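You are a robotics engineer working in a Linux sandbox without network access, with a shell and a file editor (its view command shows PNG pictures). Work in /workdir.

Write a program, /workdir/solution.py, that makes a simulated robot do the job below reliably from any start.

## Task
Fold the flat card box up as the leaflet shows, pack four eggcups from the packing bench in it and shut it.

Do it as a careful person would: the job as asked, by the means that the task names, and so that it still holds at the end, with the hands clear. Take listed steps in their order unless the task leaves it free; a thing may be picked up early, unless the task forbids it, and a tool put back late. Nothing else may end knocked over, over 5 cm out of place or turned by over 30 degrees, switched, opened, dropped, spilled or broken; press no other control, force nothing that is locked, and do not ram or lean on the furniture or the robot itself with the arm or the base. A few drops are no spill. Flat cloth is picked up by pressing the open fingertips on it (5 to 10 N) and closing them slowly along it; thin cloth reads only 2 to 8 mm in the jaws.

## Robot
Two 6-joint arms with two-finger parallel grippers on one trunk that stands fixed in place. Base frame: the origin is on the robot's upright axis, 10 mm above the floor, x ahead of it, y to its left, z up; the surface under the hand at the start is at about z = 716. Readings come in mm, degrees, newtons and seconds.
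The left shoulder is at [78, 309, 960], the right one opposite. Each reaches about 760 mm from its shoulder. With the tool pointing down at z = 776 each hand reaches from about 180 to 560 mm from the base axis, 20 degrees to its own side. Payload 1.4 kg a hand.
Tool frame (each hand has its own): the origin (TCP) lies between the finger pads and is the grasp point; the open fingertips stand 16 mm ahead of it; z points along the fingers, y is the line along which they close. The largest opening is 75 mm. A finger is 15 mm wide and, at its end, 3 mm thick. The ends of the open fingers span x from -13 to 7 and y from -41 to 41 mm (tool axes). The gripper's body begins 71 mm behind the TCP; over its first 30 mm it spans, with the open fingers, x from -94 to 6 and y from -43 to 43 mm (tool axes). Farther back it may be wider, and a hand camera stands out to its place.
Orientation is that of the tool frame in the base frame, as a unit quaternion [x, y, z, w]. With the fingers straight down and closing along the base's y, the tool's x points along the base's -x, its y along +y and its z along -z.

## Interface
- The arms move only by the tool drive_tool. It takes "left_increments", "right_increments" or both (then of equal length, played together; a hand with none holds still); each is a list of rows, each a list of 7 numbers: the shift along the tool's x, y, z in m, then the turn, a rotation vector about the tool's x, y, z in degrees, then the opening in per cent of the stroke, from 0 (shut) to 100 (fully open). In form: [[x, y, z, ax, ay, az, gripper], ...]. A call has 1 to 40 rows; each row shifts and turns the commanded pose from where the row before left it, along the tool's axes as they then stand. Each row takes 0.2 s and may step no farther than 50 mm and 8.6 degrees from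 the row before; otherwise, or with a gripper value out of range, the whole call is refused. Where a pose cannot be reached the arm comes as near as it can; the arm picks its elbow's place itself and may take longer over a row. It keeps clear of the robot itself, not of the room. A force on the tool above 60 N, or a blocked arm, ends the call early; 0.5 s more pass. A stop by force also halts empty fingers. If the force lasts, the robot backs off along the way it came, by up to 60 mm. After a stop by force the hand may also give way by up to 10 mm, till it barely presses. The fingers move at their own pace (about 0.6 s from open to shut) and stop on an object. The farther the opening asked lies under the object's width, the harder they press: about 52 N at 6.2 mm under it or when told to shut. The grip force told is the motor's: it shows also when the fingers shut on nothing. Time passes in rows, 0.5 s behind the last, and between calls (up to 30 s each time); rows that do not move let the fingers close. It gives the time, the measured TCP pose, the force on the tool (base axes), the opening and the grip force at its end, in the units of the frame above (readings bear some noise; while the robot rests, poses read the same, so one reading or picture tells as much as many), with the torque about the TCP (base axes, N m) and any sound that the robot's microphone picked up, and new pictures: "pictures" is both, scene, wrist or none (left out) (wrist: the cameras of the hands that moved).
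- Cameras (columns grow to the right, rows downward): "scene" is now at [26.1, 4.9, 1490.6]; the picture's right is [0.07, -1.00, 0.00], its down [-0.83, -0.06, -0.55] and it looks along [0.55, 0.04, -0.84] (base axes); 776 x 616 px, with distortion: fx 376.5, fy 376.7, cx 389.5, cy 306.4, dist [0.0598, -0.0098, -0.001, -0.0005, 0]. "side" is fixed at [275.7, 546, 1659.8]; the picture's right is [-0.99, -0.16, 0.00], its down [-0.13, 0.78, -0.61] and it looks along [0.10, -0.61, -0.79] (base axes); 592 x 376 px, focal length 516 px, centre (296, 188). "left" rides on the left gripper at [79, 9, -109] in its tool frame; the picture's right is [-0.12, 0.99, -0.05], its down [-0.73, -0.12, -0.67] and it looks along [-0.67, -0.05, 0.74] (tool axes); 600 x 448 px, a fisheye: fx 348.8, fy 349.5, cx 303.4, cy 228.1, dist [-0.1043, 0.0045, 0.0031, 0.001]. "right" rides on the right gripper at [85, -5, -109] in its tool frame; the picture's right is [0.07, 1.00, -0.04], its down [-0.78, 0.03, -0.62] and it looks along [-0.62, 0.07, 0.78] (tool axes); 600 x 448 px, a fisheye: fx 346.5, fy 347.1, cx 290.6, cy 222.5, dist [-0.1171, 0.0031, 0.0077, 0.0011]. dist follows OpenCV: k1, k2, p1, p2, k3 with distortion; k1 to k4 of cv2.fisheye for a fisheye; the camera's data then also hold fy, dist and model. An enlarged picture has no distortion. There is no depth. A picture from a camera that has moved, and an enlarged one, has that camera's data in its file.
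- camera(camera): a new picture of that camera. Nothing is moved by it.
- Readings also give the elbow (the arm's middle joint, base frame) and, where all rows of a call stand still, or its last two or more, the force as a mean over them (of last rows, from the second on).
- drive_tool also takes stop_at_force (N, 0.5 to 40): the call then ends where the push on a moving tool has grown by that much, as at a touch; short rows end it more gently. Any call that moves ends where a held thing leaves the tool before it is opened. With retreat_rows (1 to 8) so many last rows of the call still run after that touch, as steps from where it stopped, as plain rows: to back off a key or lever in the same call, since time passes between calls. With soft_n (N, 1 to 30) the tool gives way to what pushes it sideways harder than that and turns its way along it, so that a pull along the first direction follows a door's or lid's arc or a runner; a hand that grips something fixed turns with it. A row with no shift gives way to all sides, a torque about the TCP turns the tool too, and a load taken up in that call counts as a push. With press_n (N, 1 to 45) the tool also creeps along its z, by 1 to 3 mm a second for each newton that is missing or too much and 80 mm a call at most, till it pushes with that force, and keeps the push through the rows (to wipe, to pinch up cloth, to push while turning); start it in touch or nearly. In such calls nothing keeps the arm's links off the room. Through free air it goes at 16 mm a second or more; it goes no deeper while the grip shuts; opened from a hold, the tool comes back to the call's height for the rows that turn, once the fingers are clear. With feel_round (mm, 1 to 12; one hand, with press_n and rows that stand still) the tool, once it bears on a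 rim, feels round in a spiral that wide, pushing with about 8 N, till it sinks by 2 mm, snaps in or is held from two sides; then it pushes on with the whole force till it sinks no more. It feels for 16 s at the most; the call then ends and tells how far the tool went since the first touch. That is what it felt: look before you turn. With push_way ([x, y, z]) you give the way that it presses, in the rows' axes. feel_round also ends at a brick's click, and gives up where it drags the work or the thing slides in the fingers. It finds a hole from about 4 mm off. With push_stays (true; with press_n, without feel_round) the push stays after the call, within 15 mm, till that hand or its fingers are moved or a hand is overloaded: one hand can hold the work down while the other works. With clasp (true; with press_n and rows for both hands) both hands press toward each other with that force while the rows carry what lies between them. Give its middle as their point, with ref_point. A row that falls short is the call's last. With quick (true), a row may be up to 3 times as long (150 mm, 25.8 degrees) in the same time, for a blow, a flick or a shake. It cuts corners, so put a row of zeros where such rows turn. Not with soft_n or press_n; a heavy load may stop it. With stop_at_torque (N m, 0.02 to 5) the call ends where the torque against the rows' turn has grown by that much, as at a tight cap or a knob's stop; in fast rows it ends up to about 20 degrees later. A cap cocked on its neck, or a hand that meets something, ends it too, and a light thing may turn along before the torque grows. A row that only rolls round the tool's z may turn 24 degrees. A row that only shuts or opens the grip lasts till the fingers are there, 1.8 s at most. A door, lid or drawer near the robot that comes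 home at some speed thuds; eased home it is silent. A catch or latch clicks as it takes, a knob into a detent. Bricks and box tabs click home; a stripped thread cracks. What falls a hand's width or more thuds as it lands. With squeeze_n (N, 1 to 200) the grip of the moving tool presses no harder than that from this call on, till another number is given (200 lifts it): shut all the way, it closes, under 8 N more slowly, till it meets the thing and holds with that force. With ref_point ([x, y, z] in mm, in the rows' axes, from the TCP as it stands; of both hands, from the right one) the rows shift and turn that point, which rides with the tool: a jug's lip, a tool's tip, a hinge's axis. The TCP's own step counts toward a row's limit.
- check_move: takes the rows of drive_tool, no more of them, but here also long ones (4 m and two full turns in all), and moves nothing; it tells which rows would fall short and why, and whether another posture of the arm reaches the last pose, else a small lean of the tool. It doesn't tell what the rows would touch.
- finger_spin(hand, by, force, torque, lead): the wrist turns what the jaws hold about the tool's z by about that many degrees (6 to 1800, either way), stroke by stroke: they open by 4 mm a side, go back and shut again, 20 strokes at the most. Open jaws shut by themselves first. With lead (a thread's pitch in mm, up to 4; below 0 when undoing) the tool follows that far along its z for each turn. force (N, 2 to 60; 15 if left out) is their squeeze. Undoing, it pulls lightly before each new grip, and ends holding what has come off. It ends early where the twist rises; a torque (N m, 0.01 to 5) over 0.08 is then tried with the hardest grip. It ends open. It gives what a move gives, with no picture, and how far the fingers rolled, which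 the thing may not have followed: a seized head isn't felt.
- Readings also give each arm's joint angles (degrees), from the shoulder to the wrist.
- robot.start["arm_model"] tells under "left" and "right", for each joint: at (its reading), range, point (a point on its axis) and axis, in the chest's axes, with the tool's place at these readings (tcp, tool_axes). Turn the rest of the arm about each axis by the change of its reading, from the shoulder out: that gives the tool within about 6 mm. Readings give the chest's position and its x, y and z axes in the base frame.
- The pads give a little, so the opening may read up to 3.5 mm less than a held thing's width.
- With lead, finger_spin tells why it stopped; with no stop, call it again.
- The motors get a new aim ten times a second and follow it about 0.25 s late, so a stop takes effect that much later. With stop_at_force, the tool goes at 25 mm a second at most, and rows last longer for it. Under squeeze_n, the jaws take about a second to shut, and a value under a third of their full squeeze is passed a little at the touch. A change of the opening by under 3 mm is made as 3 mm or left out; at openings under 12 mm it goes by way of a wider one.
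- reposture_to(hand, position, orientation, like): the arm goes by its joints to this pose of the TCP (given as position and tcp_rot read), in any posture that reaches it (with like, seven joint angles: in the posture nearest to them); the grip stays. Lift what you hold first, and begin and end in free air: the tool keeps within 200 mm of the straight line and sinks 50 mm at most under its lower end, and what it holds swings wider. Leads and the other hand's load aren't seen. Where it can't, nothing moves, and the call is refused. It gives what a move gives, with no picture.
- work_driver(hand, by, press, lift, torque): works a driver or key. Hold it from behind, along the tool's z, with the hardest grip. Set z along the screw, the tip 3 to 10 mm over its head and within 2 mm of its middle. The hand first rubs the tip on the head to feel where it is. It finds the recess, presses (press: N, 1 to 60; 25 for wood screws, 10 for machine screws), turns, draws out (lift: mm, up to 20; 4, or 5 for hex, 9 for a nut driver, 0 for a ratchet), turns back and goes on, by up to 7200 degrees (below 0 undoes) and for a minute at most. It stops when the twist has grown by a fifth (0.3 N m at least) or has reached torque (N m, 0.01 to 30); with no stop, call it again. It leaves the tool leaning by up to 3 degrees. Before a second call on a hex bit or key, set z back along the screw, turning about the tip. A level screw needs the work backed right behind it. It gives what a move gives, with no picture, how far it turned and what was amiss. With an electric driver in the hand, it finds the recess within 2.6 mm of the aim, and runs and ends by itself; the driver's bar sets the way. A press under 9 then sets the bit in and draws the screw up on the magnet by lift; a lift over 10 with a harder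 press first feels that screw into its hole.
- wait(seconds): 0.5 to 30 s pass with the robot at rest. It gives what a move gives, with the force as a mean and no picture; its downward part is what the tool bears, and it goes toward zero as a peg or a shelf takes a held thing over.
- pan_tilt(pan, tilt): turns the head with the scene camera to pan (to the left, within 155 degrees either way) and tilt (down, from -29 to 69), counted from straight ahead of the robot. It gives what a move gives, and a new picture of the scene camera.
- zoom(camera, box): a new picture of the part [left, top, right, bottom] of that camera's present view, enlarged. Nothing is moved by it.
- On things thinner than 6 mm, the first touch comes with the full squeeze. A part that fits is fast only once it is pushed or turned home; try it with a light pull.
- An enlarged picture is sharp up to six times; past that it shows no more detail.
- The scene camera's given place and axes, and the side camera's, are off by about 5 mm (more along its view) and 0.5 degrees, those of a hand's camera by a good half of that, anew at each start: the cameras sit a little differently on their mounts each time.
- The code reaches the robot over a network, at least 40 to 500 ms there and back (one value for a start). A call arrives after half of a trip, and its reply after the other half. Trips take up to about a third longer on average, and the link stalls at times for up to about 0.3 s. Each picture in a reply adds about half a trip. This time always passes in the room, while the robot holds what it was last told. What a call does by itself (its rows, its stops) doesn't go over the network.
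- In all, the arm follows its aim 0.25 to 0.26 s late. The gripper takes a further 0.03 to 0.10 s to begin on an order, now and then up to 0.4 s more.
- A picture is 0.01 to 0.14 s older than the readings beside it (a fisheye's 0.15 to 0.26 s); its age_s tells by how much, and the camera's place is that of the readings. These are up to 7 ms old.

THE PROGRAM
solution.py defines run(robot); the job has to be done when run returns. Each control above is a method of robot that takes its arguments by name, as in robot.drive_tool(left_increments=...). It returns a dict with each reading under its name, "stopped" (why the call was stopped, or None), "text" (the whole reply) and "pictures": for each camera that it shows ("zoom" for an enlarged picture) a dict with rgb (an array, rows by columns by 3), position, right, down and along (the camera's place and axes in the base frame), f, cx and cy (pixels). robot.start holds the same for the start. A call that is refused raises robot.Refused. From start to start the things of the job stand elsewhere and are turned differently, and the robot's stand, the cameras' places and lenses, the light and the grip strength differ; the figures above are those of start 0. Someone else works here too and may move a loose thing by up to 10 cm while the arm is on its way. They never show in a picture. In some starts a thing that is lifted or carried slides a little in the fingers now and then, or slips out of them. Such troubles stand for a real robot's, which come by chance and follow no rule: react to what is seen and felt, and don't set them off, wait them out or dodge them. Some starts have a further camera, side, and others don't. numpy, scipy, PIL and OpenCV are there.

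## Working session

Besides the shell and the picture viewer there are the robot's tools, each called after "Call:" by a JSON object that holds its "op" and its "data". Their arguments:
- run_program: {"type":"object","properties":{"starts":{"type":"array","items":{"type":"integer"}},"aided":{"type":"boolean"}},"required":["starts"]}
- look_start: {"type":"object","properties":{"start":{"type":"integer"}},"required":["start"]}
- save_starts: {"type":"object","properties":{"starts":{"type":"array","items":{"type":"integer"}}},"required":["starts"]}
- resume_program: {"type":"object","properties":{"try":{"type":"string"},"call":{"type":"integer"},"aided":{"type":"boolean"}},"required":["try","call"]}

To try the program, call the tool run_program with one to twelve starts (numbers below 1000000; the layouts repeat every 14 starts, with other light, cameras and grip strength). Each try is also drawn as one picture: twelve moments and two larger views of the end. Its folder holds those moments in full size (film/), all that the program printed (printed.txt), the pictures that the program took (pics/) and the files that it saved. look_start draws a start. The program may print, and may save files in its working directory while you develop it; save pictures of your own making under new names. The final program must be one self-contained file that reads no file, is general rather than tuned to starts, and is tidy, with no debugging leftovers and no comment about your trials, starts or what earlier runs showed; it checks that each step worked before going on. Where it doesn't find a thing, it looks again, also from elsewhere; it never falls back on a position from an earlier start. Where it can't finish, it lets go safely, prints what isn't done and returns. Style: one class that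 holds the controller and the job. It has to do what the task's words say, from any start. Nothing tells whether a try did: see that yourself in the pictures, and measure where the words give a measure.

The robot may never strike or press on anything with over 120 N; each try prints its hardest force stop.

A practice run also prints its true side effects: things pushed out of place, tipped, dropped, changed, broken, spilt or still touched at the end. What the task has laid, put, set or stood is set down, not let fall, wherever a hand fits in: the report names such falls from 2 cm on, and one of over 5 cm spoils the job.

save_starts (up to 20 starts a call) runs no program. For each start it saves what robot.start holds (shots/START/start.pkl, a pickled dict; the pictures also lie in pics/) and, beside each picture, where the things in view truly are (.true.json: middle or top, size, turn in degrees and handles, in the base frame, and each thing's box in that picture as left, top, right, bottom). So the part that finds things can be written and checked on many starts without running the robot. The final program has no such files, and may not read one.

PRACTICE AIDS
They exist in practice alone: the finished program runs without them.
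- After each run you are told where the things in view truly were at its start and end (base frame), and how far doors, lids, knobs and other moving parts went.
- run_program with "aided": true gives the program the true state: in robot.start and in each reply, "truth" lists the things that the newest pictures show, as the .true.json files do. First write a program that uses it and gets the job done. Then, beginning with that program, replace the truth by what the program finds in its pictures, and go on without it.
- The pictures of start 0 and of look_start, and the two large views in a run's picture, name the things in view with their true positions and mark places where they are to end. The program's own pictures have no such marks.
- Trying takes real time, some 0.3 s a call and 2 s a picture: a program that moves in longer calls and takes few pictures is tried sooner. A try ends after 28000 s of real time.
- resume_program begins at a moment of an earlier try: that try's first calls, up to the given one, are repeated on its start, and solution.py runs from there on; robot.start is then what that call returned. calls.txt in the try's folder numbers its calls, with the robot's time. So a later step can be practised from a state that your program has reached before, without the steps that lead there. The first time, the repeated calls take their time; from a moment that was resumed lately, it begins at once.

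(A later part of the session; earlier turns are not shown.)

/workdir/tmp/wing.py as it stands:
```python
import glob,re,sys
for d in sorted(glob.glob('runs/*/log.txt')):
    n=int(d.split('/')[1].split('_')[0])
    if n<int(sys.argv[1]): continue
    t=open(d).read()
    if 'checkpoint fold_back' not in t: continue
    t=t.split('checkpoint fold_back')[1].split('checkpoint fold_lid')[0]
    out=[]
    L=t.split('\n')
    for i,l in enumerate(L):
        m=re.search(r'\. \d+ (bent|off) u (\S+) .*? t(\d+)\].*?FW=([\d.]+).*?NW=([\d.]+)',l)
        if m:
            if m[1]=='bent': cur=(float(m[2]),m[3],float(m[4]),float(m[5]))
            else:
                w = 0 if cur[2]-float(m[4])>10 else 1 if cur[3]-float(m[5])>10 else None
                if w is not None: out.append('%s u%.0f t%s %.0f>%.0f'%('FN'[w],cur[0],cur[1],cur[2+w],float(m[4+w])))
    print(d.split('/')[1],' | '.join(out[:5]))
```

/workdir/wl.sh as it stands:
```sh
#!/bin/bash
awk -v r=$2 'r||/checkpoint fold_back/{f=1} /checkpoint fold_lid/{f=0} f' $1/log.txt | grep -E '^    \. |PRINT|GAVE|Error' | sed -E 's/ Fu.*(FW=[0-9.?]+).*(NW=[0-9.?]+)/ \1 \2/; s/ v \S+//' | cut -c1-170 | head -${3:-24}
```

```bash
cd /workdir; for d in runs/129_*; do echo == $d $(grep 'checkpoint' $d/log.txt | tail -1 | cut -c15-60) $(grep -E '^   near' $d/log.txt | awk '{if($2>m[$3])m[$3]=$2} END{for(k in m) printf "%s:%s ",k,m[k]}'); grep -E 'PRINT|GAVE|False|seek|fallen' $d/log.txt | cut -c1-140 | uniq -c | head -8; done; python3 tmp/wing.py 129
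```

```text
== runs/129_start259 shut call 743 t 1829.3 T[400 -5 732 0 t0] fron prise:5
      1 69 carry [284. -33.] [670. 270.] False
      1    seek [247.  -89.  755.3] [251.  -84.  755.3] [-0.6 -0.8  0. ] 16.005617 [160.1   0.1   6.6   0.3]
      1    fallen [251.  -84.  755.3] [-0.6 -0.8  0. ] [255.  -79.  745.3] [-0. -0. -1.] 13.436251 (1, 20, 0) (60, 0) [448.  168.  729.8]
== runs/129_start303 shut call 742 t 1958.0 T[401 -5 732 -1 t0] fro gauge_mount:3
      1 58 carry [475. 180.] [598. 222.] False
      1    seek [481.  122.  755.2] [480.  121.  755.2] [ 0.5 -0.9  0. ] 15.366279 [153.7   1.6   6.3   0.8]
      1    fallen [480.  121.  755.2] [ 0.5 -0.9  0. ] [481.  123.  755.2] [ 0.5 -0.9  0. ] 11.262911 (1, -10, 15) (30, 0) [460.  210.  729.7]
== runs/129_start305 shut call 633 t 1583.5 T[376 5 730 -1 t0] fron bend:3 prise:17
== runs/129_start312 shut call 637 t 1619.2 T[395 -3 718 0 t0] fron prise:5 gauge_mount:6
      1 66 carry [322. 135.] [598. 300.] False
== runs/129_start313 shut call 634 t 1871.7 T[385 -7 717 -1 t0] fro prise:2
== runs/129_start314 shut call 624 t 1545.2 T[384 -2 720 0 t0] fron
== runs/129_start315 shut call 623 t 1814.6 T[399 -6 732 -1 t0] fro prise:4
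== runs/129_start316 shut call 649 t 1700.6 T[397 -2 728 1 t0] fron
== runs/129_start317 shut call 707 t 1889.2 T[398 -6 732 -2 t0] fro
== runs/129_start319 shut call 632 t 1576.9 T[408 1 730 -4 t0] fron prise:5
129_start259 F u-28 t7 172>96 | N u-2 t1 96>70 | N u-1 t1 96>75 | N u-31 t0 172>100
129_start303 F u-25 t6 172>98 | N u-39 t7 172>97
129_start305 F u-30 t3 172>95 | N u-28 t5 172>94
129_start312 F u-28 t5 172>95 | N u-31 t6 172>94
129_start313 F u-29 t5 172>97 | N u-31 t6 172>97
129_start314 F u-28 t6 172>95 | N u-33 t7 172>94
129_start315 F u-31 t6 172>98 | N u-33 t7 172>98
129_start316 F u-30 t5 172>96 | N u-31 t7 172>95
129_start317 F u-29 t5 172>97 | N u-31 t7 172>97
129_start319 F u-29 t7 172>94 | N u-31 t9 172>94
```

```bash
cd /workdir && ls && cat fin.py && wc -l src/* && ./wl.sh runs/129_start259 "" 50 | head -80
```

```text
a1.py
a10.py
a11.py
a12.py
a13.py
a14.py
a15.py
a16.py
a17.py
a18.py
a19.py
a2.py
a3.py
a30.py
a31.py
a32.py
a4.py
a5.py
a6.py
a7.py
a8.py
a9.py
build.sh
cal4.npy
core.py
dev.py
dry.py
e1.py
e10.py
e11.py
e12.py
e13.py
e2.py
e3.py
e4.py
e5.py
e5_pack.py
e6.py
e7.py
e8.py
e9.py
ed.py
ends.sh
feas.py
fin.py
final.py
flat.py
g1.py
geo.py
la.py
lg.sh
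lib0.py
lint.py
log.txt
mk.sh
mont.py
o1.py
o2.py
opt.py
pics
pr.py
pr2.py
pr3.py
py
runs
shots
show.sh
solution.py
src
start0
sum.sh
t11.sh
t9.sh
tmp
tr.sh
v1.py
v2.py
v3.py
v4.py
v5.py
v6.py
wl.sh
"""Builds the final solution.py from src/ without the dev lines."""
import glob,re,ast
s=''.join(open(f).read() for f in sorted(glob.glob('/workdir/src/[a-y]_*.py')))
s=''.join(l for l in s.splitlines(True) if '# DEV' not in l and not l.strip().startswith('self.pad('))
i=s.index('    def felt(self'); s=s[:i]+s[s.index('    @staticmethod',i):]
s=s.rstrip('\n')+'\n\n\ndef run(robot):\n    BoxPacker(robot).work()\n'
ast.parse(s); open('/workdir/solution.py','w').write(s); open('/workdir/final.py','w').write(s)
L=s.split('\n'); print(len(L),'lines; over 120:',[(i+1,len(l)) for i,l in enumerate(L) if len(l)>120])
   213 src/a_base.py
   141 src/b_kin.py
   110 src/c_move.py
   320 src/d_see.py
   607 src/e_act.py
   365 src/f_job.py
  1756 total
    . 497 torque 145 u -3.9 z 32.0 FW=103.1 NW=26.3
    . 498 g 110 more -0.1 -0.1 u -9.0 z 30.2 FW=113.4 NW=26.3
    . 499 g 116 more -0.1 -0.2 u -13.5 z 28.3 FW=123.0 NW=26.3
    . 500 g 122 more 0.1 -0.1 u -15.8 z 27.0 FW=127.6 NW=26.3
    . 501 g 128 more 0.2 -0.1 u -17.9 z 25.0 FW=132.8 NW=26.3
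    . 502 g 134 more 0.3 -0.1 u -19.5 z 23.7 FW=136.9 NW=26.3
    . 503 g 140 more 0.3 -0.1 u -22.9 z 20.6 FW=145.1 NW=26.3
    . 504 g 146 more 0.4 0.0 u -23.2 z 20.0 FW=146.7 NW=26.3
    . 506 bent u -27.8 z 7.5 FW=172.0 NW=26.3
    . 507 off u 9.4 z 27.6 FW=95.5 NW=26.3
    . 524 torque 145 u 0.9 z 28.3 FW=95.4 NW=94.1
    . 525 torque 170 u -0.2 z 28.2 FW=95.4 NW=97.2
    . 526 torque 191 u -4.5 z 28.4 FW=95.4 NW=106.3
    . 527 g 110 more 0.1 0.2 u -11.3 z 28.7 FW=95.4 NW=119.0
    . 528 g 116 more -0.1 0.3 u -18.7 z 29.1 FW=95.4 NW=129.8
    . 529 g 122 more -0.8 0.1 u -51.5 z 31.9 FW=95.4 NW=69.9
    . 530 g 128 more -1.7 -0.6 u -42.3 z 24.3 FW=95.4 NW=68.1
    . 531 g 134 more -2.6 -0.7 u -30.7 z 18.6 FW=95.4 NW=68.1
    . 532 g 140 more -3.5 -0.3 u -15.8 z 14.0 FW=95.4 NW=68.1
    . 533 g 146 more -2.9 0.5 u -16.6 z 11.4 FW=95.4 NW=68.1
    . 535 bent u -11.4 z 6.2 FW=95.4 NW=68.1
    . 536 off u 9.3 z 29.4 FW=95.4 NW=63.2
    . 554 torque 108 u -13.9 z 32.1 FW=95.4 NW=113.8
    . 555 g 110 more -0.7 -0.2 u -14.7 z 31.8 FW=95.4 NW=115.0
    . 556 g 116 more -1.3 -0.5 u -17.1 z 30.6 FW=95.4 NW=119.5
    . 557 g 122 more -1.7 -0.7 u -17.9 z 28.8 FW=95.4 NW=122.3
    . 558 g 128 more -2.0 -0.8 u -15.8 z 26.1 FW=95.4 NW=121.2
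    . 559 g 134 more -1.9 -0.9 u -13.7 z 22.4 FW=95.4 NW=121.3
    . 560 g 140 more -1.4 -0.7 u -12.3 z 20.7 FW=95.4 NW=120.5
    . 561 g 146 more -0.6 -0.6 u -10.9 z 18.2 FW=95.4 NW=120.7
    . 563 bent u -1.9 z 7.7 FW=95.4 NW=95.9
    . 564 off u 13.0 z 27.9 FW=95.4 NW=70.0
    . 581 torque 88 u -8.2 z 31.8 FW=95.4 NW=105.4
    . 582 g 110 more -0.2 -0.2 u -12.0 z 30.8 FW=95.4 NW=112.4
    . 583 g 116 more -0.5 -0.3 u -15.5 z 29.3 FW=95.4 NW=118.7
    . 584 g 122 more -0.9 -0.4 u -16.8 z 28.5 FW=95.4 NW=122.1
    . 585 g 128 more -1.1 -0.5 u -20.3 z 26.7 FW=95.4 NW=129.1
    . 586 g 134 more -1.3 -0.6 u -22.0 z 25.4 FW=95.4 NW=132.9
    . 587 g 140 more -1.6 -0.8 u -22.8 z 23.8 FW=95.4 NW=136.3
    . 588 g 146 more -1.7 -1.0 u -19.2 z 19.2 FW=95.4 NW=137.5
    . 590 bent u -1.3 z 8.1 FW=95.4 NW=96.1
    . 591 off u 11.1 z 28.2 FW=95.4 NW=75.3
    . 608 torque 74 u -8.7 z 31.0 FW=95.3 NW=107.7
    . 609 g 110 more -0.3 -0.1 u -10.4 z 30.4 FW=95.3 NW=111.1
    . 610 g 116 more -0.4 -0.1 u -13.3 z 29.4 FW=95.3 NW=117.0
    . 611 g 122 more -0.6 -0.2 u -15.6 z 28.1 FW=95.3 NW=122.1
    . 612 g 128 more -0.7 -0.3 u -18.8 z 26.0 FW=95.3 NW=129.0
    . 613 g 134 more -0.8 -0.3 u -21.8 z 23.5 FW=95.3 NW=136.4
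    . 614 g 140 more -1.0 -0.4 u -23.7 z 22.0 FW=95.3 NW=140.6
    . 615 g 146 more -1.2 -0.4 u -25.3 z 19.5 FW=95.3 NW=146.1
```

```bash
cd /workdir && cat src/e_act.py
```

```text
    # ------------------------------------------------------------------ ways of the hands

    def way(self, point, axes, grip=None, force=(0, 0, 0), at=(0, 0, 0)):
        """A way that is given in the box frame; the force acts at an offset from the fingertips' middle."""
        box = turn(self.state[BOX[3]] * EZ)
        return Way(self.spot(*point), box @ axes, grip, np.r_[box @ force, box @ np.cross(at, force)])

    def local(self, point):
        """A point of the room in the box frame."""
        return turn(-self.state[BOX[3]] * EZ) @ (point - self.state[BOX[:3]])

    def obstacles(self):
        """Small balls that cover the rims of the eggcups and the edges of the box."""
        balls = [(*cup + 18 * heading(angle) + 27 * EZ, 8) for cup in self.cups for angle in range(0, 360, 45)]
        for corners in self.corners():
            for a, b in zip(corners, np.roll(corners, 1, 0)):
                balls += [(*p, THICK / 2) for p in np.linspace(a, b, 2 + int(np.linalg.norm(b - a) / 12))]
        return np.array(balls)

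    def margin(self, hand, ways, obstacles, other=None, least=-np.inf):
        """The least room that an arm has at these ways, in its joints and from all that is about it."""
        if other is None:
            other = self.balls(OTHER[hand], self.goal[OTHER[hand]], self.grip[OTHER[hand]])
        q, room = None, np.inf
        for way in ways:
            q, miss = self.solve(hand, way.point, way.axes, q, self.true_pose)
            if miss > 0.2:
                return -10 - 15 * miss
            grip = self.grip[hand] if way.grip is None else way.grip
            balls, true = (self.balls(hand, q, grip, pose) for pose in (None, self.true_pose(hand, q)))
            trunk = self.trunk_gap(balls)
            if way.force[2] < -20:                                       # the robot keeps the aim clear of itself too
                trunk = min(trunk, self.trunk_gap(self.balls(hand, q + self.give(hand, q, way.force), 50)) - 20)
            body = np.delete(true, [0, 1, 2, 9, 10, 11], 0)
            rooms = np.array([1.2 * np.abs(self.model[hand]["range"] - q[:, None]).min() - 6, 0.6 * (q[2] - 24),
                              (body[:, 2] - body[:, 3]).min() - self.state[BOX[2]] + 4, self.gap(body, obstacles) + 6,
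                              min(trunk, 79) / 2 - 3, self.gap(balls, other) / 2 - 3])
            self.rooms = np.minimum(rooms, self.rooms if room < np.inf else rooms)  # DEV
            room = min(room, -4 * np.log(np.exp(-rooms / 4).sum()))
            if room <= least:
                break
        return room

    def choose(self, hand, options, ways, ample=15, other=None):
        """The first option whose ways leave the arm ample room, or else the one that leaves it the most."""
        obstacles, best, most = self.obstacles(), None, -np.inf
        for option in options:
            room = self.margin(hand, ways(option), obstacles, other, most)
            if room > most:
                best, most = option, room
            if room > ample:
                break
        return best

    def here(self, hand):
        """The way that a hand was last sent to."""
        return Way(*self.tip(hand, self.goal[hand]), self.grip[hand], self.force[hand])

    def above(self, way, height=SAFE):
        """The way straight over another at which the whole hand is so high over the bench."""
        level = max(way.point[2], self.state[BOX[2]] + height + self.hang(way.axes))
        return way._replace(point=np.r_[way.point[:2], level], force=FREE)

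    def rise(self, hand, height=SAFE):
        """Takes the load off a hand and lifts it clear."""
        way = self.here(hand)
        if way.force.any() or way.point[2] < self.above(way, height).point[2] - 3:
            self.move({hand: [way._replace(force=way.force / 2), way._replace(force=FREE), self.above(way, height)]})

    def visit(self, hand, way, height=SAFE):
        """Takes a hand up, over and down to a way."""
        self.rise(hand, height)
        self.swing(hand, self.above(way, height))
        self.move({hand: [way]})
        self.check_arrival(hand)

    def check_arrival(self, hand):
        if np.linalg.norm(self.tip(hand)[0] - self.here(hand).point) > 22:
            raise RuntimeError(f"the {hand} hand is held up")

    def retire(self, hand):
        """Takes a hand out of the other's way and out of the head's view."""
        side = 1 if hand == "left" else -1
        way = Way(np.array([200, side * 560, self.state[BOX[2]] + 230]), down(side * 60))
        if np.linalg.norm(self.here(hand).point - way.point) > 50:
            self.rise(hand)
            self.swing(hand, way)

    def hold(self, hand, x, y, ways=()):
        """Pins the card to the bench with shut fingers, at or near a spot, clear of the other hand's ways."""
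        def fingers(option, z=THICK + 3, press=0.0):
            aside, shift, lean, toward = option
            return self.way((x + aside, y + shift, z), down(toward - 75 * side, lean, toward), 0, (0, 0, -press))

        side, x = -1 if hand == "left" else 1, max(x, 25 - self.inset(0, y))
        ahead = bearing(self.spot(x, y) - self.model[hand]["point"][0]) - self.state[BOX[3]]
        other = [self.balls(OTHER[hand], self.solve(OTHER[hand], *way[:2])[0], way.grip) for way in ways]
        shifts = ((0, 15, 30), (0, 25, 45) if y < -100 else (0, 25, 50, 75)) if ways else ((0,), (0,))
        options = product(*shifts, (35, 43, 50, 56), (70 * side, 90 * side, ahead))
        option = self.choose(hand, sorted(options, key=lambda o: 2 * o[0] + o[1] + (o[2] - 35) ** 2 / 6),
                             lambda o: [fingers(o, press=28)], 2, np.vstack(other) if ways else None)
        for again in range(2):
            self.visit(hand, fingers(option, 15))
            self.move({hand: [fingers(option, press=press) for press in (0, 5, 14, 28)]}, 6)
            if y < -100:
                self.forget([FOLD["back"], FOLD["lid"]], 2, 0)
            if self.measure([self.overview()], {}) or again:
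                return
            self.survey()

    # ------------------------------------------------------------------ creases

    def finger(self, point, axes, grip, side, force=(0, 0, 0)):
        """The way that puts the lowest corner of the pad on a side at a point of the box frame."""
        at = axes[:, 1] * np.sign(axes[:, 1] @ side) * grip / 2 - axes[:, 0] * np.clip(60 * axes[2, 0], -7, 6)
        return self.way(point - at, axes, grip, force, at)

    def stance(self, name, roll):
        """Tool axes with the right hand's pads along a crease, and the place on it to work at; the left hand holds."""
        def placed(option):
            flip, tilt, along = option
            axes = turn(roll * heading(out + 90)) @ down(ahead - flip, tilt, ahead)
            return axes, np.r_[crease, 0] + along * heading(ahead)

        def ways(option):
            axes, foot = placed(option)
            return [self.finger(foot + u * heading(out) + z * EZ, axes, 60, heading(out)) for u, z in
                    ((width + 8, 0), (width + 8, SAFE), (20, SAFE), (20, 20), (-15, 38), (-0.7 * width, 15))]

        self.survey()
        crease, (out, width) = PANELS[name][1], FLAPS[name]
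        ahead = (out + 90) % 180
        option = self.choose("right", [(flip, tilt, along) for tilt in (30, 20, 40, 10) for flip in (0, 180)
                                       for along in (-15, -35, 10)], ways, 8)
        self.hold("left", -25 * heading(out)[0], 5 if "side" in name else -185, ways(option))
        return placed(option)

    def prise(self, hand, name, crease, again):
        """Pinches a panel's edge against a finger that stands behind its crease, and rolls it up."""
        def jaws(option, angle, spare=None, press=0.0, share=1.0, lift=0.0):
            flip, tilt, along = option
            span = (back + width * heading(angle)[0]) * heading(out) + (width * heading(angle)[1] - THICK) * EZ
            grip = min(STROKE, np.linalg.norm(span) + (spare or 0))
            slope, yaw = np.degrees(np.arcsin(unit(span)[2])), out + 90 * flip
            axes = turn(slope * heading(out - 90)) @ down(yaw, tilt, yaw)
            foot = np.r_[crease, THICK + lift + 7 * np.sin(np.radians(tilt))] + along * heading(out + 90)
            return self.way(foot - back * heading(out) + grip / 2 * unit(span), axes, 0 if spare is None else grip,
                            -press * (EZ + (spare is None) * slant), -share * span / 2)

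        (out, width), flat = FLAPS[name], self.state[FOLD[name]] < RAISED
        width *= heading(self.state[FOLD[name]])[0]
        slant = self.slants.setdefault(name, 0.04 * heading(out))
        back, squeeze = (14, (18, 16, 20, 15)[again]) if flat else (67 - width, 8)
        options = [(f, t, a) for t in (0, 5, 10) for f in (1, -1) for a in np.roll((0, -25, 25), again)]
        option = self.choose(hand, options, lambda o: [jaws(o, 0, 8, PRESS, 0.5, 15), jaws(o, 42, 8)], -1)
        most = next((angle for angle in range(50 if flat else 70, 30, -4)
                     if self.solve(hand, *jaws(option, angle + 4, 0)[:2])[1] < 2.5), 30)
        self.visit(hand, jaws(option, 10, 12, lift=40))
        trials = () if not flat else (7, 17, 29) if again else (25,)     # each lets the next take the edge deeper
        for top in (*trials, most):
            self.move({hand: [jaws(option, 0, 12, lift=22 if flat else 42)]})
            if not self.measure([self.shoot(hand)], {}):
                raise RuntimeError("the box is not where it was")
            self.move({hand: [jaws(option, -1, 12, press, 0) for press in (0, 2, 4, 5, 7)]
                       + [jaws(option, -1, 12, k * PRESS, 0.5 * k) for k in np.linspace(0.3, 1, 6)]}, 5)
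            self.move({hand: [jaws(option, -1, None, PRESS, 0.5)] * 6}, squeeze_n=squeeze)
            self.pad("pinched", hand, crease, out)
            self.move({hand: [jaws(option, angle, None, np.clip(51 - 0.6 * angle, 24, PRESS), min(1, 0.8 + angle / 6))
                              for angle in np.r_[-1:2:0.6, 2:top:2.2, [top] * (1 + top // 7 if flat else 40)]]})
            self.pad("a %d" % top, hand, crease, out)
            held = self.reply[hand + "_opening"] > width - 10
            skid = (self.local(self.tip(hand)[0]) - self.local(self.here(hand).point)) * (1, 1, 0)
            log("   skid", skid, slant * 100)  # DEV
            if held and np.linalg.norm(skid) > 10 + top / 3:             # on a slick bench, push against the skid
                slant += 0.06 * unit(skid)
            home = ([jaws(option, angle, None, PRESS) for angle in np.linspace(top, 0.4 * top, 8)] if top in trials
                    else [jaws(option, k * top, 2, 24) for k in (0.95, 0.85, 0.7, 0.55)])
            self.move({hand: home + [jaws(option, top / 3, 12, press) for press in (24, 24, 12, 0, 0)]
                       + [jaws(option, top / 3, 12, lift=6)]})
            if not held:
                break
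            self.state[FOLD[name]] = max(self.state[FOLD[name]], top / 2 - 5)
        self.move({hand: [self.here(hand)]}, squeeze_n=200)

    def lift(self, hand, name):
        """Lifts a flat panel that stands out over the bench's edge from below."""
        def pad(angle, share=0.0, push=0.0, off=0.0):
            c, s = heading(angle)[:2]
            along, across = c * heading(out) + s * EZ, c * EZ - s * heading(out)
            return self.finger(foot + width * along + off * heading(out) + 15 * axes[:, 2], axes, STROKE,
                               heading(out), share * MOMENT / width * across - push * along)

        out, width = FLAPS[name]
        crease = PANELS[name][1]  # DEV
        axes, foot = self.stance(name, 22)
        self.visit(hand, pad(0, off=15))
        self.move({hand: [pad(0, 0, push) for push in (0, 3)]
                   + [pad(a, min(1, a / 15), np.interp(a, (20, 50), (6.5, 0))) for a in range(0, 56, 5)]}, 8)
        self.pad("lifted", hand, crease, out)
        self.move({hand: [pad(angle, angle / 25 - 1) for angle in range(50, 24, -5)] + [pad(25, off=20)]}, 8)

    def bend(self, hand, name, top, press=0.0, dwell=0):
        """Pushes a raised panel over to the angle top and lets it come back slowly."""
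        (out, width), start = FLAPS[name], self.state[FOLD[name]]
        crease = PANELS[name][1]  # DEV
        axes, foot = self.stance(name, 0)
        reach, more, wing = width - 12, np.zeros(3), name.endswith(" wing")

        def pad(angle, torque=0.0, off=0.0, press=0.0):
            c, s = heading(angle)[:2]
            if angle <= 90:
                u, z = width * c + THICK / 2, max(4, width * s - 12 - 5 * c)
                force = np.array([-1 - 0.2 * c, 0]) / (width * max(s, 0.55))
            else:
                u, z, force = reach * c + THICK / 2 * s, reach * s + THICK / 2 * (1 - c), np.array([-s, c]) / reach
            push = (torque * force[0] - 0.6 * s * press) * heading(out) + (torque * force[1] - press) * EZ
            push += more * torque / MOMENT
            return self.finger(foot + (u + off) * heading(out) + z * EZ, axes, 50, heading(out),
                               push + 0.3 * abs(push[0]) * EY)           # toward the holding hand, not to turn the box

        def lag(angle):
            return self.local(pad(angle).point) - self.local(self.tip(hand)[0])

        def moment(angle):
            return MOMENT * min(1, (angle - start) / 60 if wing else 1)  # a wing that was bent before yields early

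        self.visit(hand, pad(start, off=max(9, start / 6)))
        torque, guided = moment(105), 152 if wing else 110
        self.move({hand: [pad(start, k * torque) for k in (0, 0.3, 0.6, 0.8)]
                   + [pad(a, torque) for a in np.linspace(start, 105, 20)]}, 8)
        for _ in range(3):
            self.pad("torque %.0f" % torque, hand, crease, out)
            behind = -lag(105) @ heading(out)
            if behind < 4:
                break
            torque += 0.12 * min(behind, 10) * reach
            self.move({hand: [pad(105, torque)] * 2})
        for angle in range(110, guided, 6):                              # a finger that falls behind slides down a wing
            more += 0.09 * np.clip(lag(angle - 6), -10, 10) * (1, 0, 1)
            torque = max(torque, moment(angle))
            self.move({hand: [pad(angle, torque)]})
            self.pad("g %d more %.1f %.1f" % (angle, *more[::2]), hand, crease, out)
        self.move({hand: [pad(a, torque) for a in range(guided, top, 6)]
                   + [pad(top, torque, press=k * press) for k in (0, 0.5, 1)]}, 8)
        if dwell:
            self.call("wait", seconds=dwell)
        self.pad("bent", hand, crease, out)
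        self.move({hand: [pad(top * (KEEP + k * (1 - KEEP)), torque * max(k, 0))
                          for k in np.arange(1, -0.25, -0.1)]}, 8)
        self.pad("off", hand, crease, out)
        self.rise(hand)

    def tuck(self, hand, across, along, top=157):
        """One finger takes an ear round its crease, low down at first; then the other backs the side from outside."""
< truncated lines 255-358 >
...   return self.local(self.tip("left")[0])[2]

        self.visit("left", jaws(0, 45), 130)
        self.move({"left": [jaws(0, 1)]}, 8)
        self.pad("s 0", "left", (0, 86.5), 90, -1)
        self.move({"left": [jaws(k) for k in np.arange(1, 33) / 8]}, 8)
        self.pad("s 4", "left", (0, 86.5), 90, -1)
        self.move({"left": [pinch(*step) for step in
                            ((38, 30, 5), (32, 30, 7), (28, 27, 9), (27, 23, 8), (27, 19, 6))]}, 4)
        for press in (11, 15, 20, 25):
            self.move({"left": [pinch(min(27, height()), 0, 5)] * 9}, squeeze_n=35)
            self.pad("shut", "left", (0, 86.5), 90, -1)
            width = self.reply["left_opening"]
            if width < 4:
                break
            if width < 11.5 and height() < 36:
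                return
            self.move({"left": [pinch(27, width + 10, k * press) for k in (0.5, 0.7, 0.9, 1, 1)]}, 4)
        raise RuntimeError("the inner wall does not go down")

    def latch_hem(self):
        """The right hand stops the inner wall's foot and pushes it; the left one presses it down by its rim."""
        def stop(y, z, push=0.0, press=0.0):
            return self.way((-35, wall + y, z), down(-15, 55, 75), 0, (0, push, -press))

        def rim(z, push=0.0, press=0.0):
            x = max(-25, 350 - self.state[BOX[0]])                       # in line with the stop, but off the trunk
            return self.way((x, wall - 3, z), down(62, 10, -28), 0, (0, -0.7 * push, -press))

        self.rise("right", 20)
        wall, jaws = self.local(self.tip("left")[0])[1], self.here("left")
        self.move({"right": [stop(-30, 22), stop(-8, 18), stop(-7, 17, 3)]}, 12)
        steps = ((4, 2), (5, 5), (5.5, 9.5), (5.5, 9.5), (1.5, 9.5))
        self.move({"left": [jaws._replace(force=jaws.force - stop(0, 0, push - 1.5).force) for push, _ in steps],
                   "right": [stop(-7, 6, *step) for step in steps]}, 6)
        self.pad("stop", "right", (0, 86.5), 90, 1)
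        self.pad("left", "left", (0, 86.5), 90, -1)
        wall, jaws = self.local(self.tip("left")[0])[1], Way(*self.tip("left"), 26)
        self.move({"left": [jaws] * 4 + [self.above(jaws, 65)]}, squeeze_n=200)
        self.move({"left": [rim(75)]})
        self.move({"left": [rim(58), rim(57, press=4), rim(56, press=8)]}, 4)
        self.pad("10", "left", (0, 86.5), 90, -1)
        for push, press in ((7, 32), (8, 46)):
            steps = list(zip(push * np.array([0.5, 0.8, 1, 1, 1, 1, 1, 1, 1, 0.8, 0.6, 0.5]),
                             np.r_[9, 10, 11, 11, np.geomspace(11, press, 8)]))
            self.move({"left": [rim(55, *step) for step in steps], "right": [stop(-5, 10, step[0]) for step in steps]})
            self.pad("push %d" % push, "right", (0, 86.5), 90, 1)
            self.pad("40", "left", (0, 86.5), 90, -1)
            for _ in range(3):
                if not self.clicks:
                    self.call("wait", seconds=3)                         # tight tabs creep home
            if self.clicks:
                break
        self.move({"left": [rim(55, press=25)], "right": [stop(-8, 9), stop(-25, 15)]})
        self.rise("left")
        self.pad("off", "left", (0, 86.5), 90, -1)

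    def swing_back(self, end):
        """The jaws take the lid by its flap, pull the back wall up by it and let it down to the angle end."""
        flap = self.state[FOLD["flap"]]

        def jaws(tilt, back, grip, pull=0.0, depth=25):
            point, _ = self.card("flap", (0, depth - 339, -grip / 2), back=back, lid=0)
            return self.finger(np.maximum(point, (0, -400, 3)), turn(min(50, 90 - flap - back) * EX) @ down(0, tilt, 0),
                               grip, -EY, pull * turn(-back * EX) @ (0, -1, 0.15))

        start, top = self.state[FOLD["back"]] + 0.8 * self.state[FOLD["lid"]], min(90, 130 - flap)
        level = max(start, 40 - flap)
        tilt = self.choose("right", (10, 20, 30), lambda t: [jaws(t, start, 50, depth=-30), jaws(t, top, 0)], 3)
        self.visit("right", jaws(tilt, start, 50, depth=-30))
        self.move({"right": [jaws(tilt, start, 50, depth=28), jaws(tilt, level, 26)] + [jaws(tilt, level, 0)] * 5}, 8)
        self.pad("held", "right", (0, -86.5), -90, 1)
        self.move({"right": [jaws(tilt, back, 0, 3) for back in np.linspace(level, top, 16)]}, 12)
        self.pad("up", "right", (0, -86.5), -90, 1)
        if self.reply["right_opening"] < 1:
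            raise RuntimeError("the flap is not in the jaws")
        self.call("wait", seconds=8 if end else 1)
        self.move({"right": [jaws(tilt, back, 0, 2) for back in np.linspace(top, end, 12)]}, 15)
        self.pad("rest", "right", (0, -86.5), -90, 1)
        self.move({"right": [jaws(tilt, end + 4, grip) for grip in (0, 0, 30, 50, 50)]
                   + [jaws(tilt, end + 4, 50, depth=-30)]}, 10)

    def straddle(self, first, second, force, tilt=5):
        """The way that puts the fingertips at two points of the box's middle plane."""
        _, y, z = span = np.subtract(second, first)
        axes = turn(bearing((y, z)) * EX) @ down(0, tilt, 0)
        return self.way(first + span / 2 + 0.1 * tilt * EZ, axes, np.linalg.norm(span), force)

    def bring_lid(self):
        """The right hand brings the lid over while the left one backs the front wall."""
        def under(point, lean=55, grip=0.0, force=(0, 0, 0)):
            return self.finger(np.array(point), turn(lean * EX) @ down(0, 5, 0), grip, EY, force)

        def behind(angle, push=0.0, press=0.0):
            back = min(90, angle / 1.15)
            point, _ = self.card("lid", (0, -197, 0), back=back, lid=angle - back)
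            lean = np.interp(angle, (70, 110, 126, 149), (55, 64, 63, 46))  # the lower finger backs the wall
            return under(point, lean, min(1.2 * (point[2] - 12), STROKE), (0, push, -press))

        def ahead(y, push=0.0):
            return self.way((0, y, 42), turn(-50 * EX) @ down(0, 5, 0), 0, (0, -push, 0))

        angles = np.linspace(30, 149, 25)
        pushes = np.interp(angles, (30, 100, 120, 140, 149), (0, 1.3, 3.2, 3, 1))
        self.visit("left", ahead(105))
        self.visit("right", under((0, -350, 40)))
        self.move({"right": [under((0, -330, 9))]})
        self.move({"left": [ahead(91)],
                   "right": [under((0, y, z)) for y, z in ((-284, 9), (-262, 60), (-226, 122))] + [behind(30)]}, 10)
        self.pad("R", "right", (0, -86.5), -90, 1)
        self.move({"left": [ahead(91, push) for push in pushes],
                   "right": [behind(angle, push, max(0, angle - 90) / 40) for angle, push in zip(angles, pushes)]}, 6)
        self.pad("R", "right", (0, -86.5), -90, 1)
        self.pad("L", "left", (0, 86.5), 90, 1)
        self.move({"left": [ahead(135)]}, 12)

    def tuck_flap(self):
        """One left finger takes the lid down, the other bends the flap into the box; the right hand backs the wall."""
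        def jaws(rise, flap, push=0.0, press=1.0, lever=29):
            folds = dict(back=90, lid=90 - rise, flap=flap)
            return self.straddle(self.card("lid", (0, -264, 0), **folds)[0],
                                 self.card("flap", (0, -299 - lever, 0), **folds)[0],
                                 turn(rise * EX) @ (0, -push, -press), 15)

        def both(steps, pace):
            wall = [self.straddle((0, -89, 44), (0, -42, 84), (0, 1 + step[2], -1)) for step in steps]
            self.move({"left": [jaws(*step) for step in steps], "right": wall}, pace)
            self.pad("R", "right", (0, -86.5), -90, 1)
            self.pad("L", "left", (0, 86.5), 90, 1)

        self.move({"left": [self.way((0, y, 162), down(0, 5, 0), 60) for y in (150, 55)]
                   + [jaws(34, 35), jaws(28, 25)]}, 12)
        both([(24, 20, 0), (21, 20, 0), (21, 35, 0)], 4)
        push = 3.5
        both([(21, flap, np.interp(flap, (50, 75), (0, push))) for flap in range(45, 116, 5)], 4)
        for _ in range(4):
            left, right = (self.local(self.tip(hand)[0])[1] - self.local(self.here(hand).point)[1] for hand in HANDS)
            if left - right < 3:
                break
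            push += 0.1 * min(left - right, 10)
            both([(21, 115, push)] * 2, 4)
        both([(rise, 115, push) for rise in (18, 15, 13, 11)], 3)
        both([(11, 100, push / 2, 2, 21), (10, 70, 1, 3, 20), (9, 20, 0, 3, 22)], 3)
        both([(4, -10, 0, 4), (0, -20, 0, 7), (-1, -20, 0, 10), (-1, -20, -1, 10)], 3)

    # ------------------------------------------------------------------ carrying

    def drag(self, place):
        """Takes a raised side by its faces and slides the box to a place (x, y, turn)."""
        def jaws(option, share, wide, z=22.0):
            across, flip, tilt = option
            self.state[BOX] = start + share * (end - start)
            lean = 0.4 * share * (93 - sides[across])                    # a side that leans springs the box back
            x, y, grip = (83, -3, 24) if self.clicks else (81 + 8 * wide + lean, -25, STROKE)
            way = self.way((across * x, y, z), down(90 * flip, tilt, 90 * flip), wide * grip)
            self.state[BOX] = start
            return way

        start, end = self.state[BOX], np.insert(np.array(place, float), 2, self.state[BOX[2]])
        sides = {-1: self.state[FOLD["near side"]], 1: self.state[FOLD["far side"]]}
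        option = self.choose("right", [(a, f, t) for t in (10, 20, 30, 0, 40) for f in (1, -1) for a in sides
                                       if sides[a] >= min(40, max(sides.values()))],
                             lambda o: [jaws(o, share, 1, z) for share in (0, 1) for z in (22, SAFE)], 5)
        self.visit("right", jaws(option, 0, 1))
        self.move({"right": [jaws(option, 0, wide) for wide in (0.8, 0.6, 0.4, 0.2, 0, 0, 0, 0)]}, squeeze_n=35)
        self.move({"right": [jaws(option, share, 0, 30) for share in np.linspace(0, 1, 8)]}, 12)
        last, pull = jaws(option, 1, 0, 30), np.zeros(6)
        for _ in range(2):
            point, axes = self.tip("right")
            pull[:2] += 0.1 * np.clip(last.point - point, -15, 15)[:2]
            pull[5] += 120 * turn_vector(last.axes @ axes.T)[2]
            self.move({"right": [last._replace(force=pull.copy())]})
        self.move({"right": [jaws(option, 1, wide, 26) for wide in (0, 0, 0.2, 0.5, 0.75, 1)]}, squeeze_n=200)
        self.state[BOX] = end
        self.rise("right")

    def cup_way(self, foot, yaw, lean, grip):
        """The jaws about an eggcup that stands at foot."""
        yaw += self.state[BOX[3]]
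        return Way(foot + 15 * EZ + (0.5 + 12 * np.tan(np.radians(lean))) * heading(yaw), down(yaw, lean, yaw), grip)

    def cup_grips(self, cup, place):
        """The yaw and lean with which the left hand takes an eggcup, and those with which it sets it down."""
        def ways(foot, option, grip):
            return [self.cup_way(foot, *option, grip), self.cup_way(foot + ALOFT * EZ, *option, grip)]

        def best(foot, lean, grip):
            ahead = bearing(foot - self.model["left"]["point"][0]) * (not self.packed(foot))
            yaws = sorted(range(-120, 61, 15), key=lambda yaw: abs(yaw - ahead))
            return self.choose("left", [(yaw, lean) for yaw in yaws], lambda option: ways(foot, option, grip), 6)

        pairs = ((best(cup, lean, STROKE), best(place, lean, 60)) for lean in (10, 20, 30, 0, 38, 46, 55))
        return self.choose("left", pairs, lambda pair: ways(cup, pair[0], STROKE) + ways(place, pair[1], 60), 4)

    def carry(self, cup, place):
        """Takes the eggcup that stands at cup and sets it down at place; tells whether it got there."""
        pick, put = self.cup_grips(cup, place)
        self.visit("left", self.above(self.cup_way(cup, *pick, STROKE)))
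        seen = [foot for foot in self.find_cups(self.shoot("left"), cup, 70, 0.3) if np.linalg.norm(foot - cup) < 25]
        if not seen:
            return False
        return self.transfer(self.cup_way(seen[0], *pick, STROKE), self.cup_way(place, *put, 0))

    def transfer(self, pick, put):
        """The left hand shuts on an eggcup at one way and lets it go at another; tells whether it kept hold."""
        def over(way, lift, grip=0):
            return way._replace(point=way.point + lift * EZ, grip=grip)

        self.move({"left": [over(pick, 35, pick.grip), pick]}, 10)
        self.move({"left": [over(pick, 0)] * 5}, squeeze_n=9)
        self.laden = True
        log("   grip", self.reply["left_opening"], self.reply["left_grasp_force"], "lean", np.degrees(np.arccos(-pick.axes[2, 2])).round(), [((t["centre"] - self.tip("left")[0]) @ pick.axes, t["tilt"]) for t in self.reply.get("truth", []) if t["name"] == "eggcup" and np.linalg.norm(t["centre"] - pick.point) < 35])  # DEV
        for way, lift in ((pick, ALOFT), (put, ALOFT), (put, 10), (put, -2)):
            if self.reply["left_opening"] > 30:
                self.move({"left": [over(way, lift)]}, 15 if lift > 0 else 4)
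                self.tell("carry", "left", "back")  # DEV
        width, self.laden = self.reply["left_opening"], False
        self.move({"left": [self.here("left")._replace(grip=min(STROKE, width + 10))] * 2}, squeeze_n=200)
        self.rise("left")
        return width > 30

    def stand_up(self, middle, mouth, place):
        """Takes an eggcup that has fallen over and sets it down at place, as upright as the arm can turn it."""
        def pick(option):
            sense, lean, roll = option
            axes = turn(roll * mouth) @ down(toward + 90 - 90 * sense, sense * lean, toward)
            return Way(middle + 4 * axes[:, 2], axes, STROKE - abs(roll) / 3)

        def put(option):
            tilt, aside = option
            axes = down(ahead + aside, lean + sense * (fall - tilt), ahead + aside)
            return Way(place + min(18 + tilt / 4, 27) * EZ + 4 * axes[:, 2], axes, 60)

        shoulder = self.model["left"]["point"][0]
        fall, toward = (180, bearing(shoulder - middle)) if mouth[2] else (90, bearing(mouth))
        grips = sorted(product((1, -1), range(-40, 56, 10), (0, 15, -15, 30, -30)),
                       key=lambda grip: abs(grip[0] * (grip[1] - 10) + 45) + abs(grip[2]) / 3)
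        sense, lean, _ = grip = self.choose("left", grips, lambda o: [pick(o), self.above(pick(o))], 3)
        ahead = bearing(place - shoulder)
        stand = self.choose("left", product(range(0, fall + 1, 10), (0, -30, 30, -60, 60, -90, 90)),
                            lambda o: [put(o), self.above(put(o))], 3)
        self.visit("left", self.above(pick(grip)))
        seen, _, score = self.find_fallen_cup(self.shoot("left"), middle, 70)
        log("   fallen", middle, mouth, seen, _, score, grip, stand, place)  # DEV
        if score > 5 and np.linalg.norm(seen - middle) < 20:
            middle = seen
        self.transfer(pick(grip), put(stand))

    def packed(self, cup):
        return np.abs(self.local(cup)[:2]).max() < 75
```

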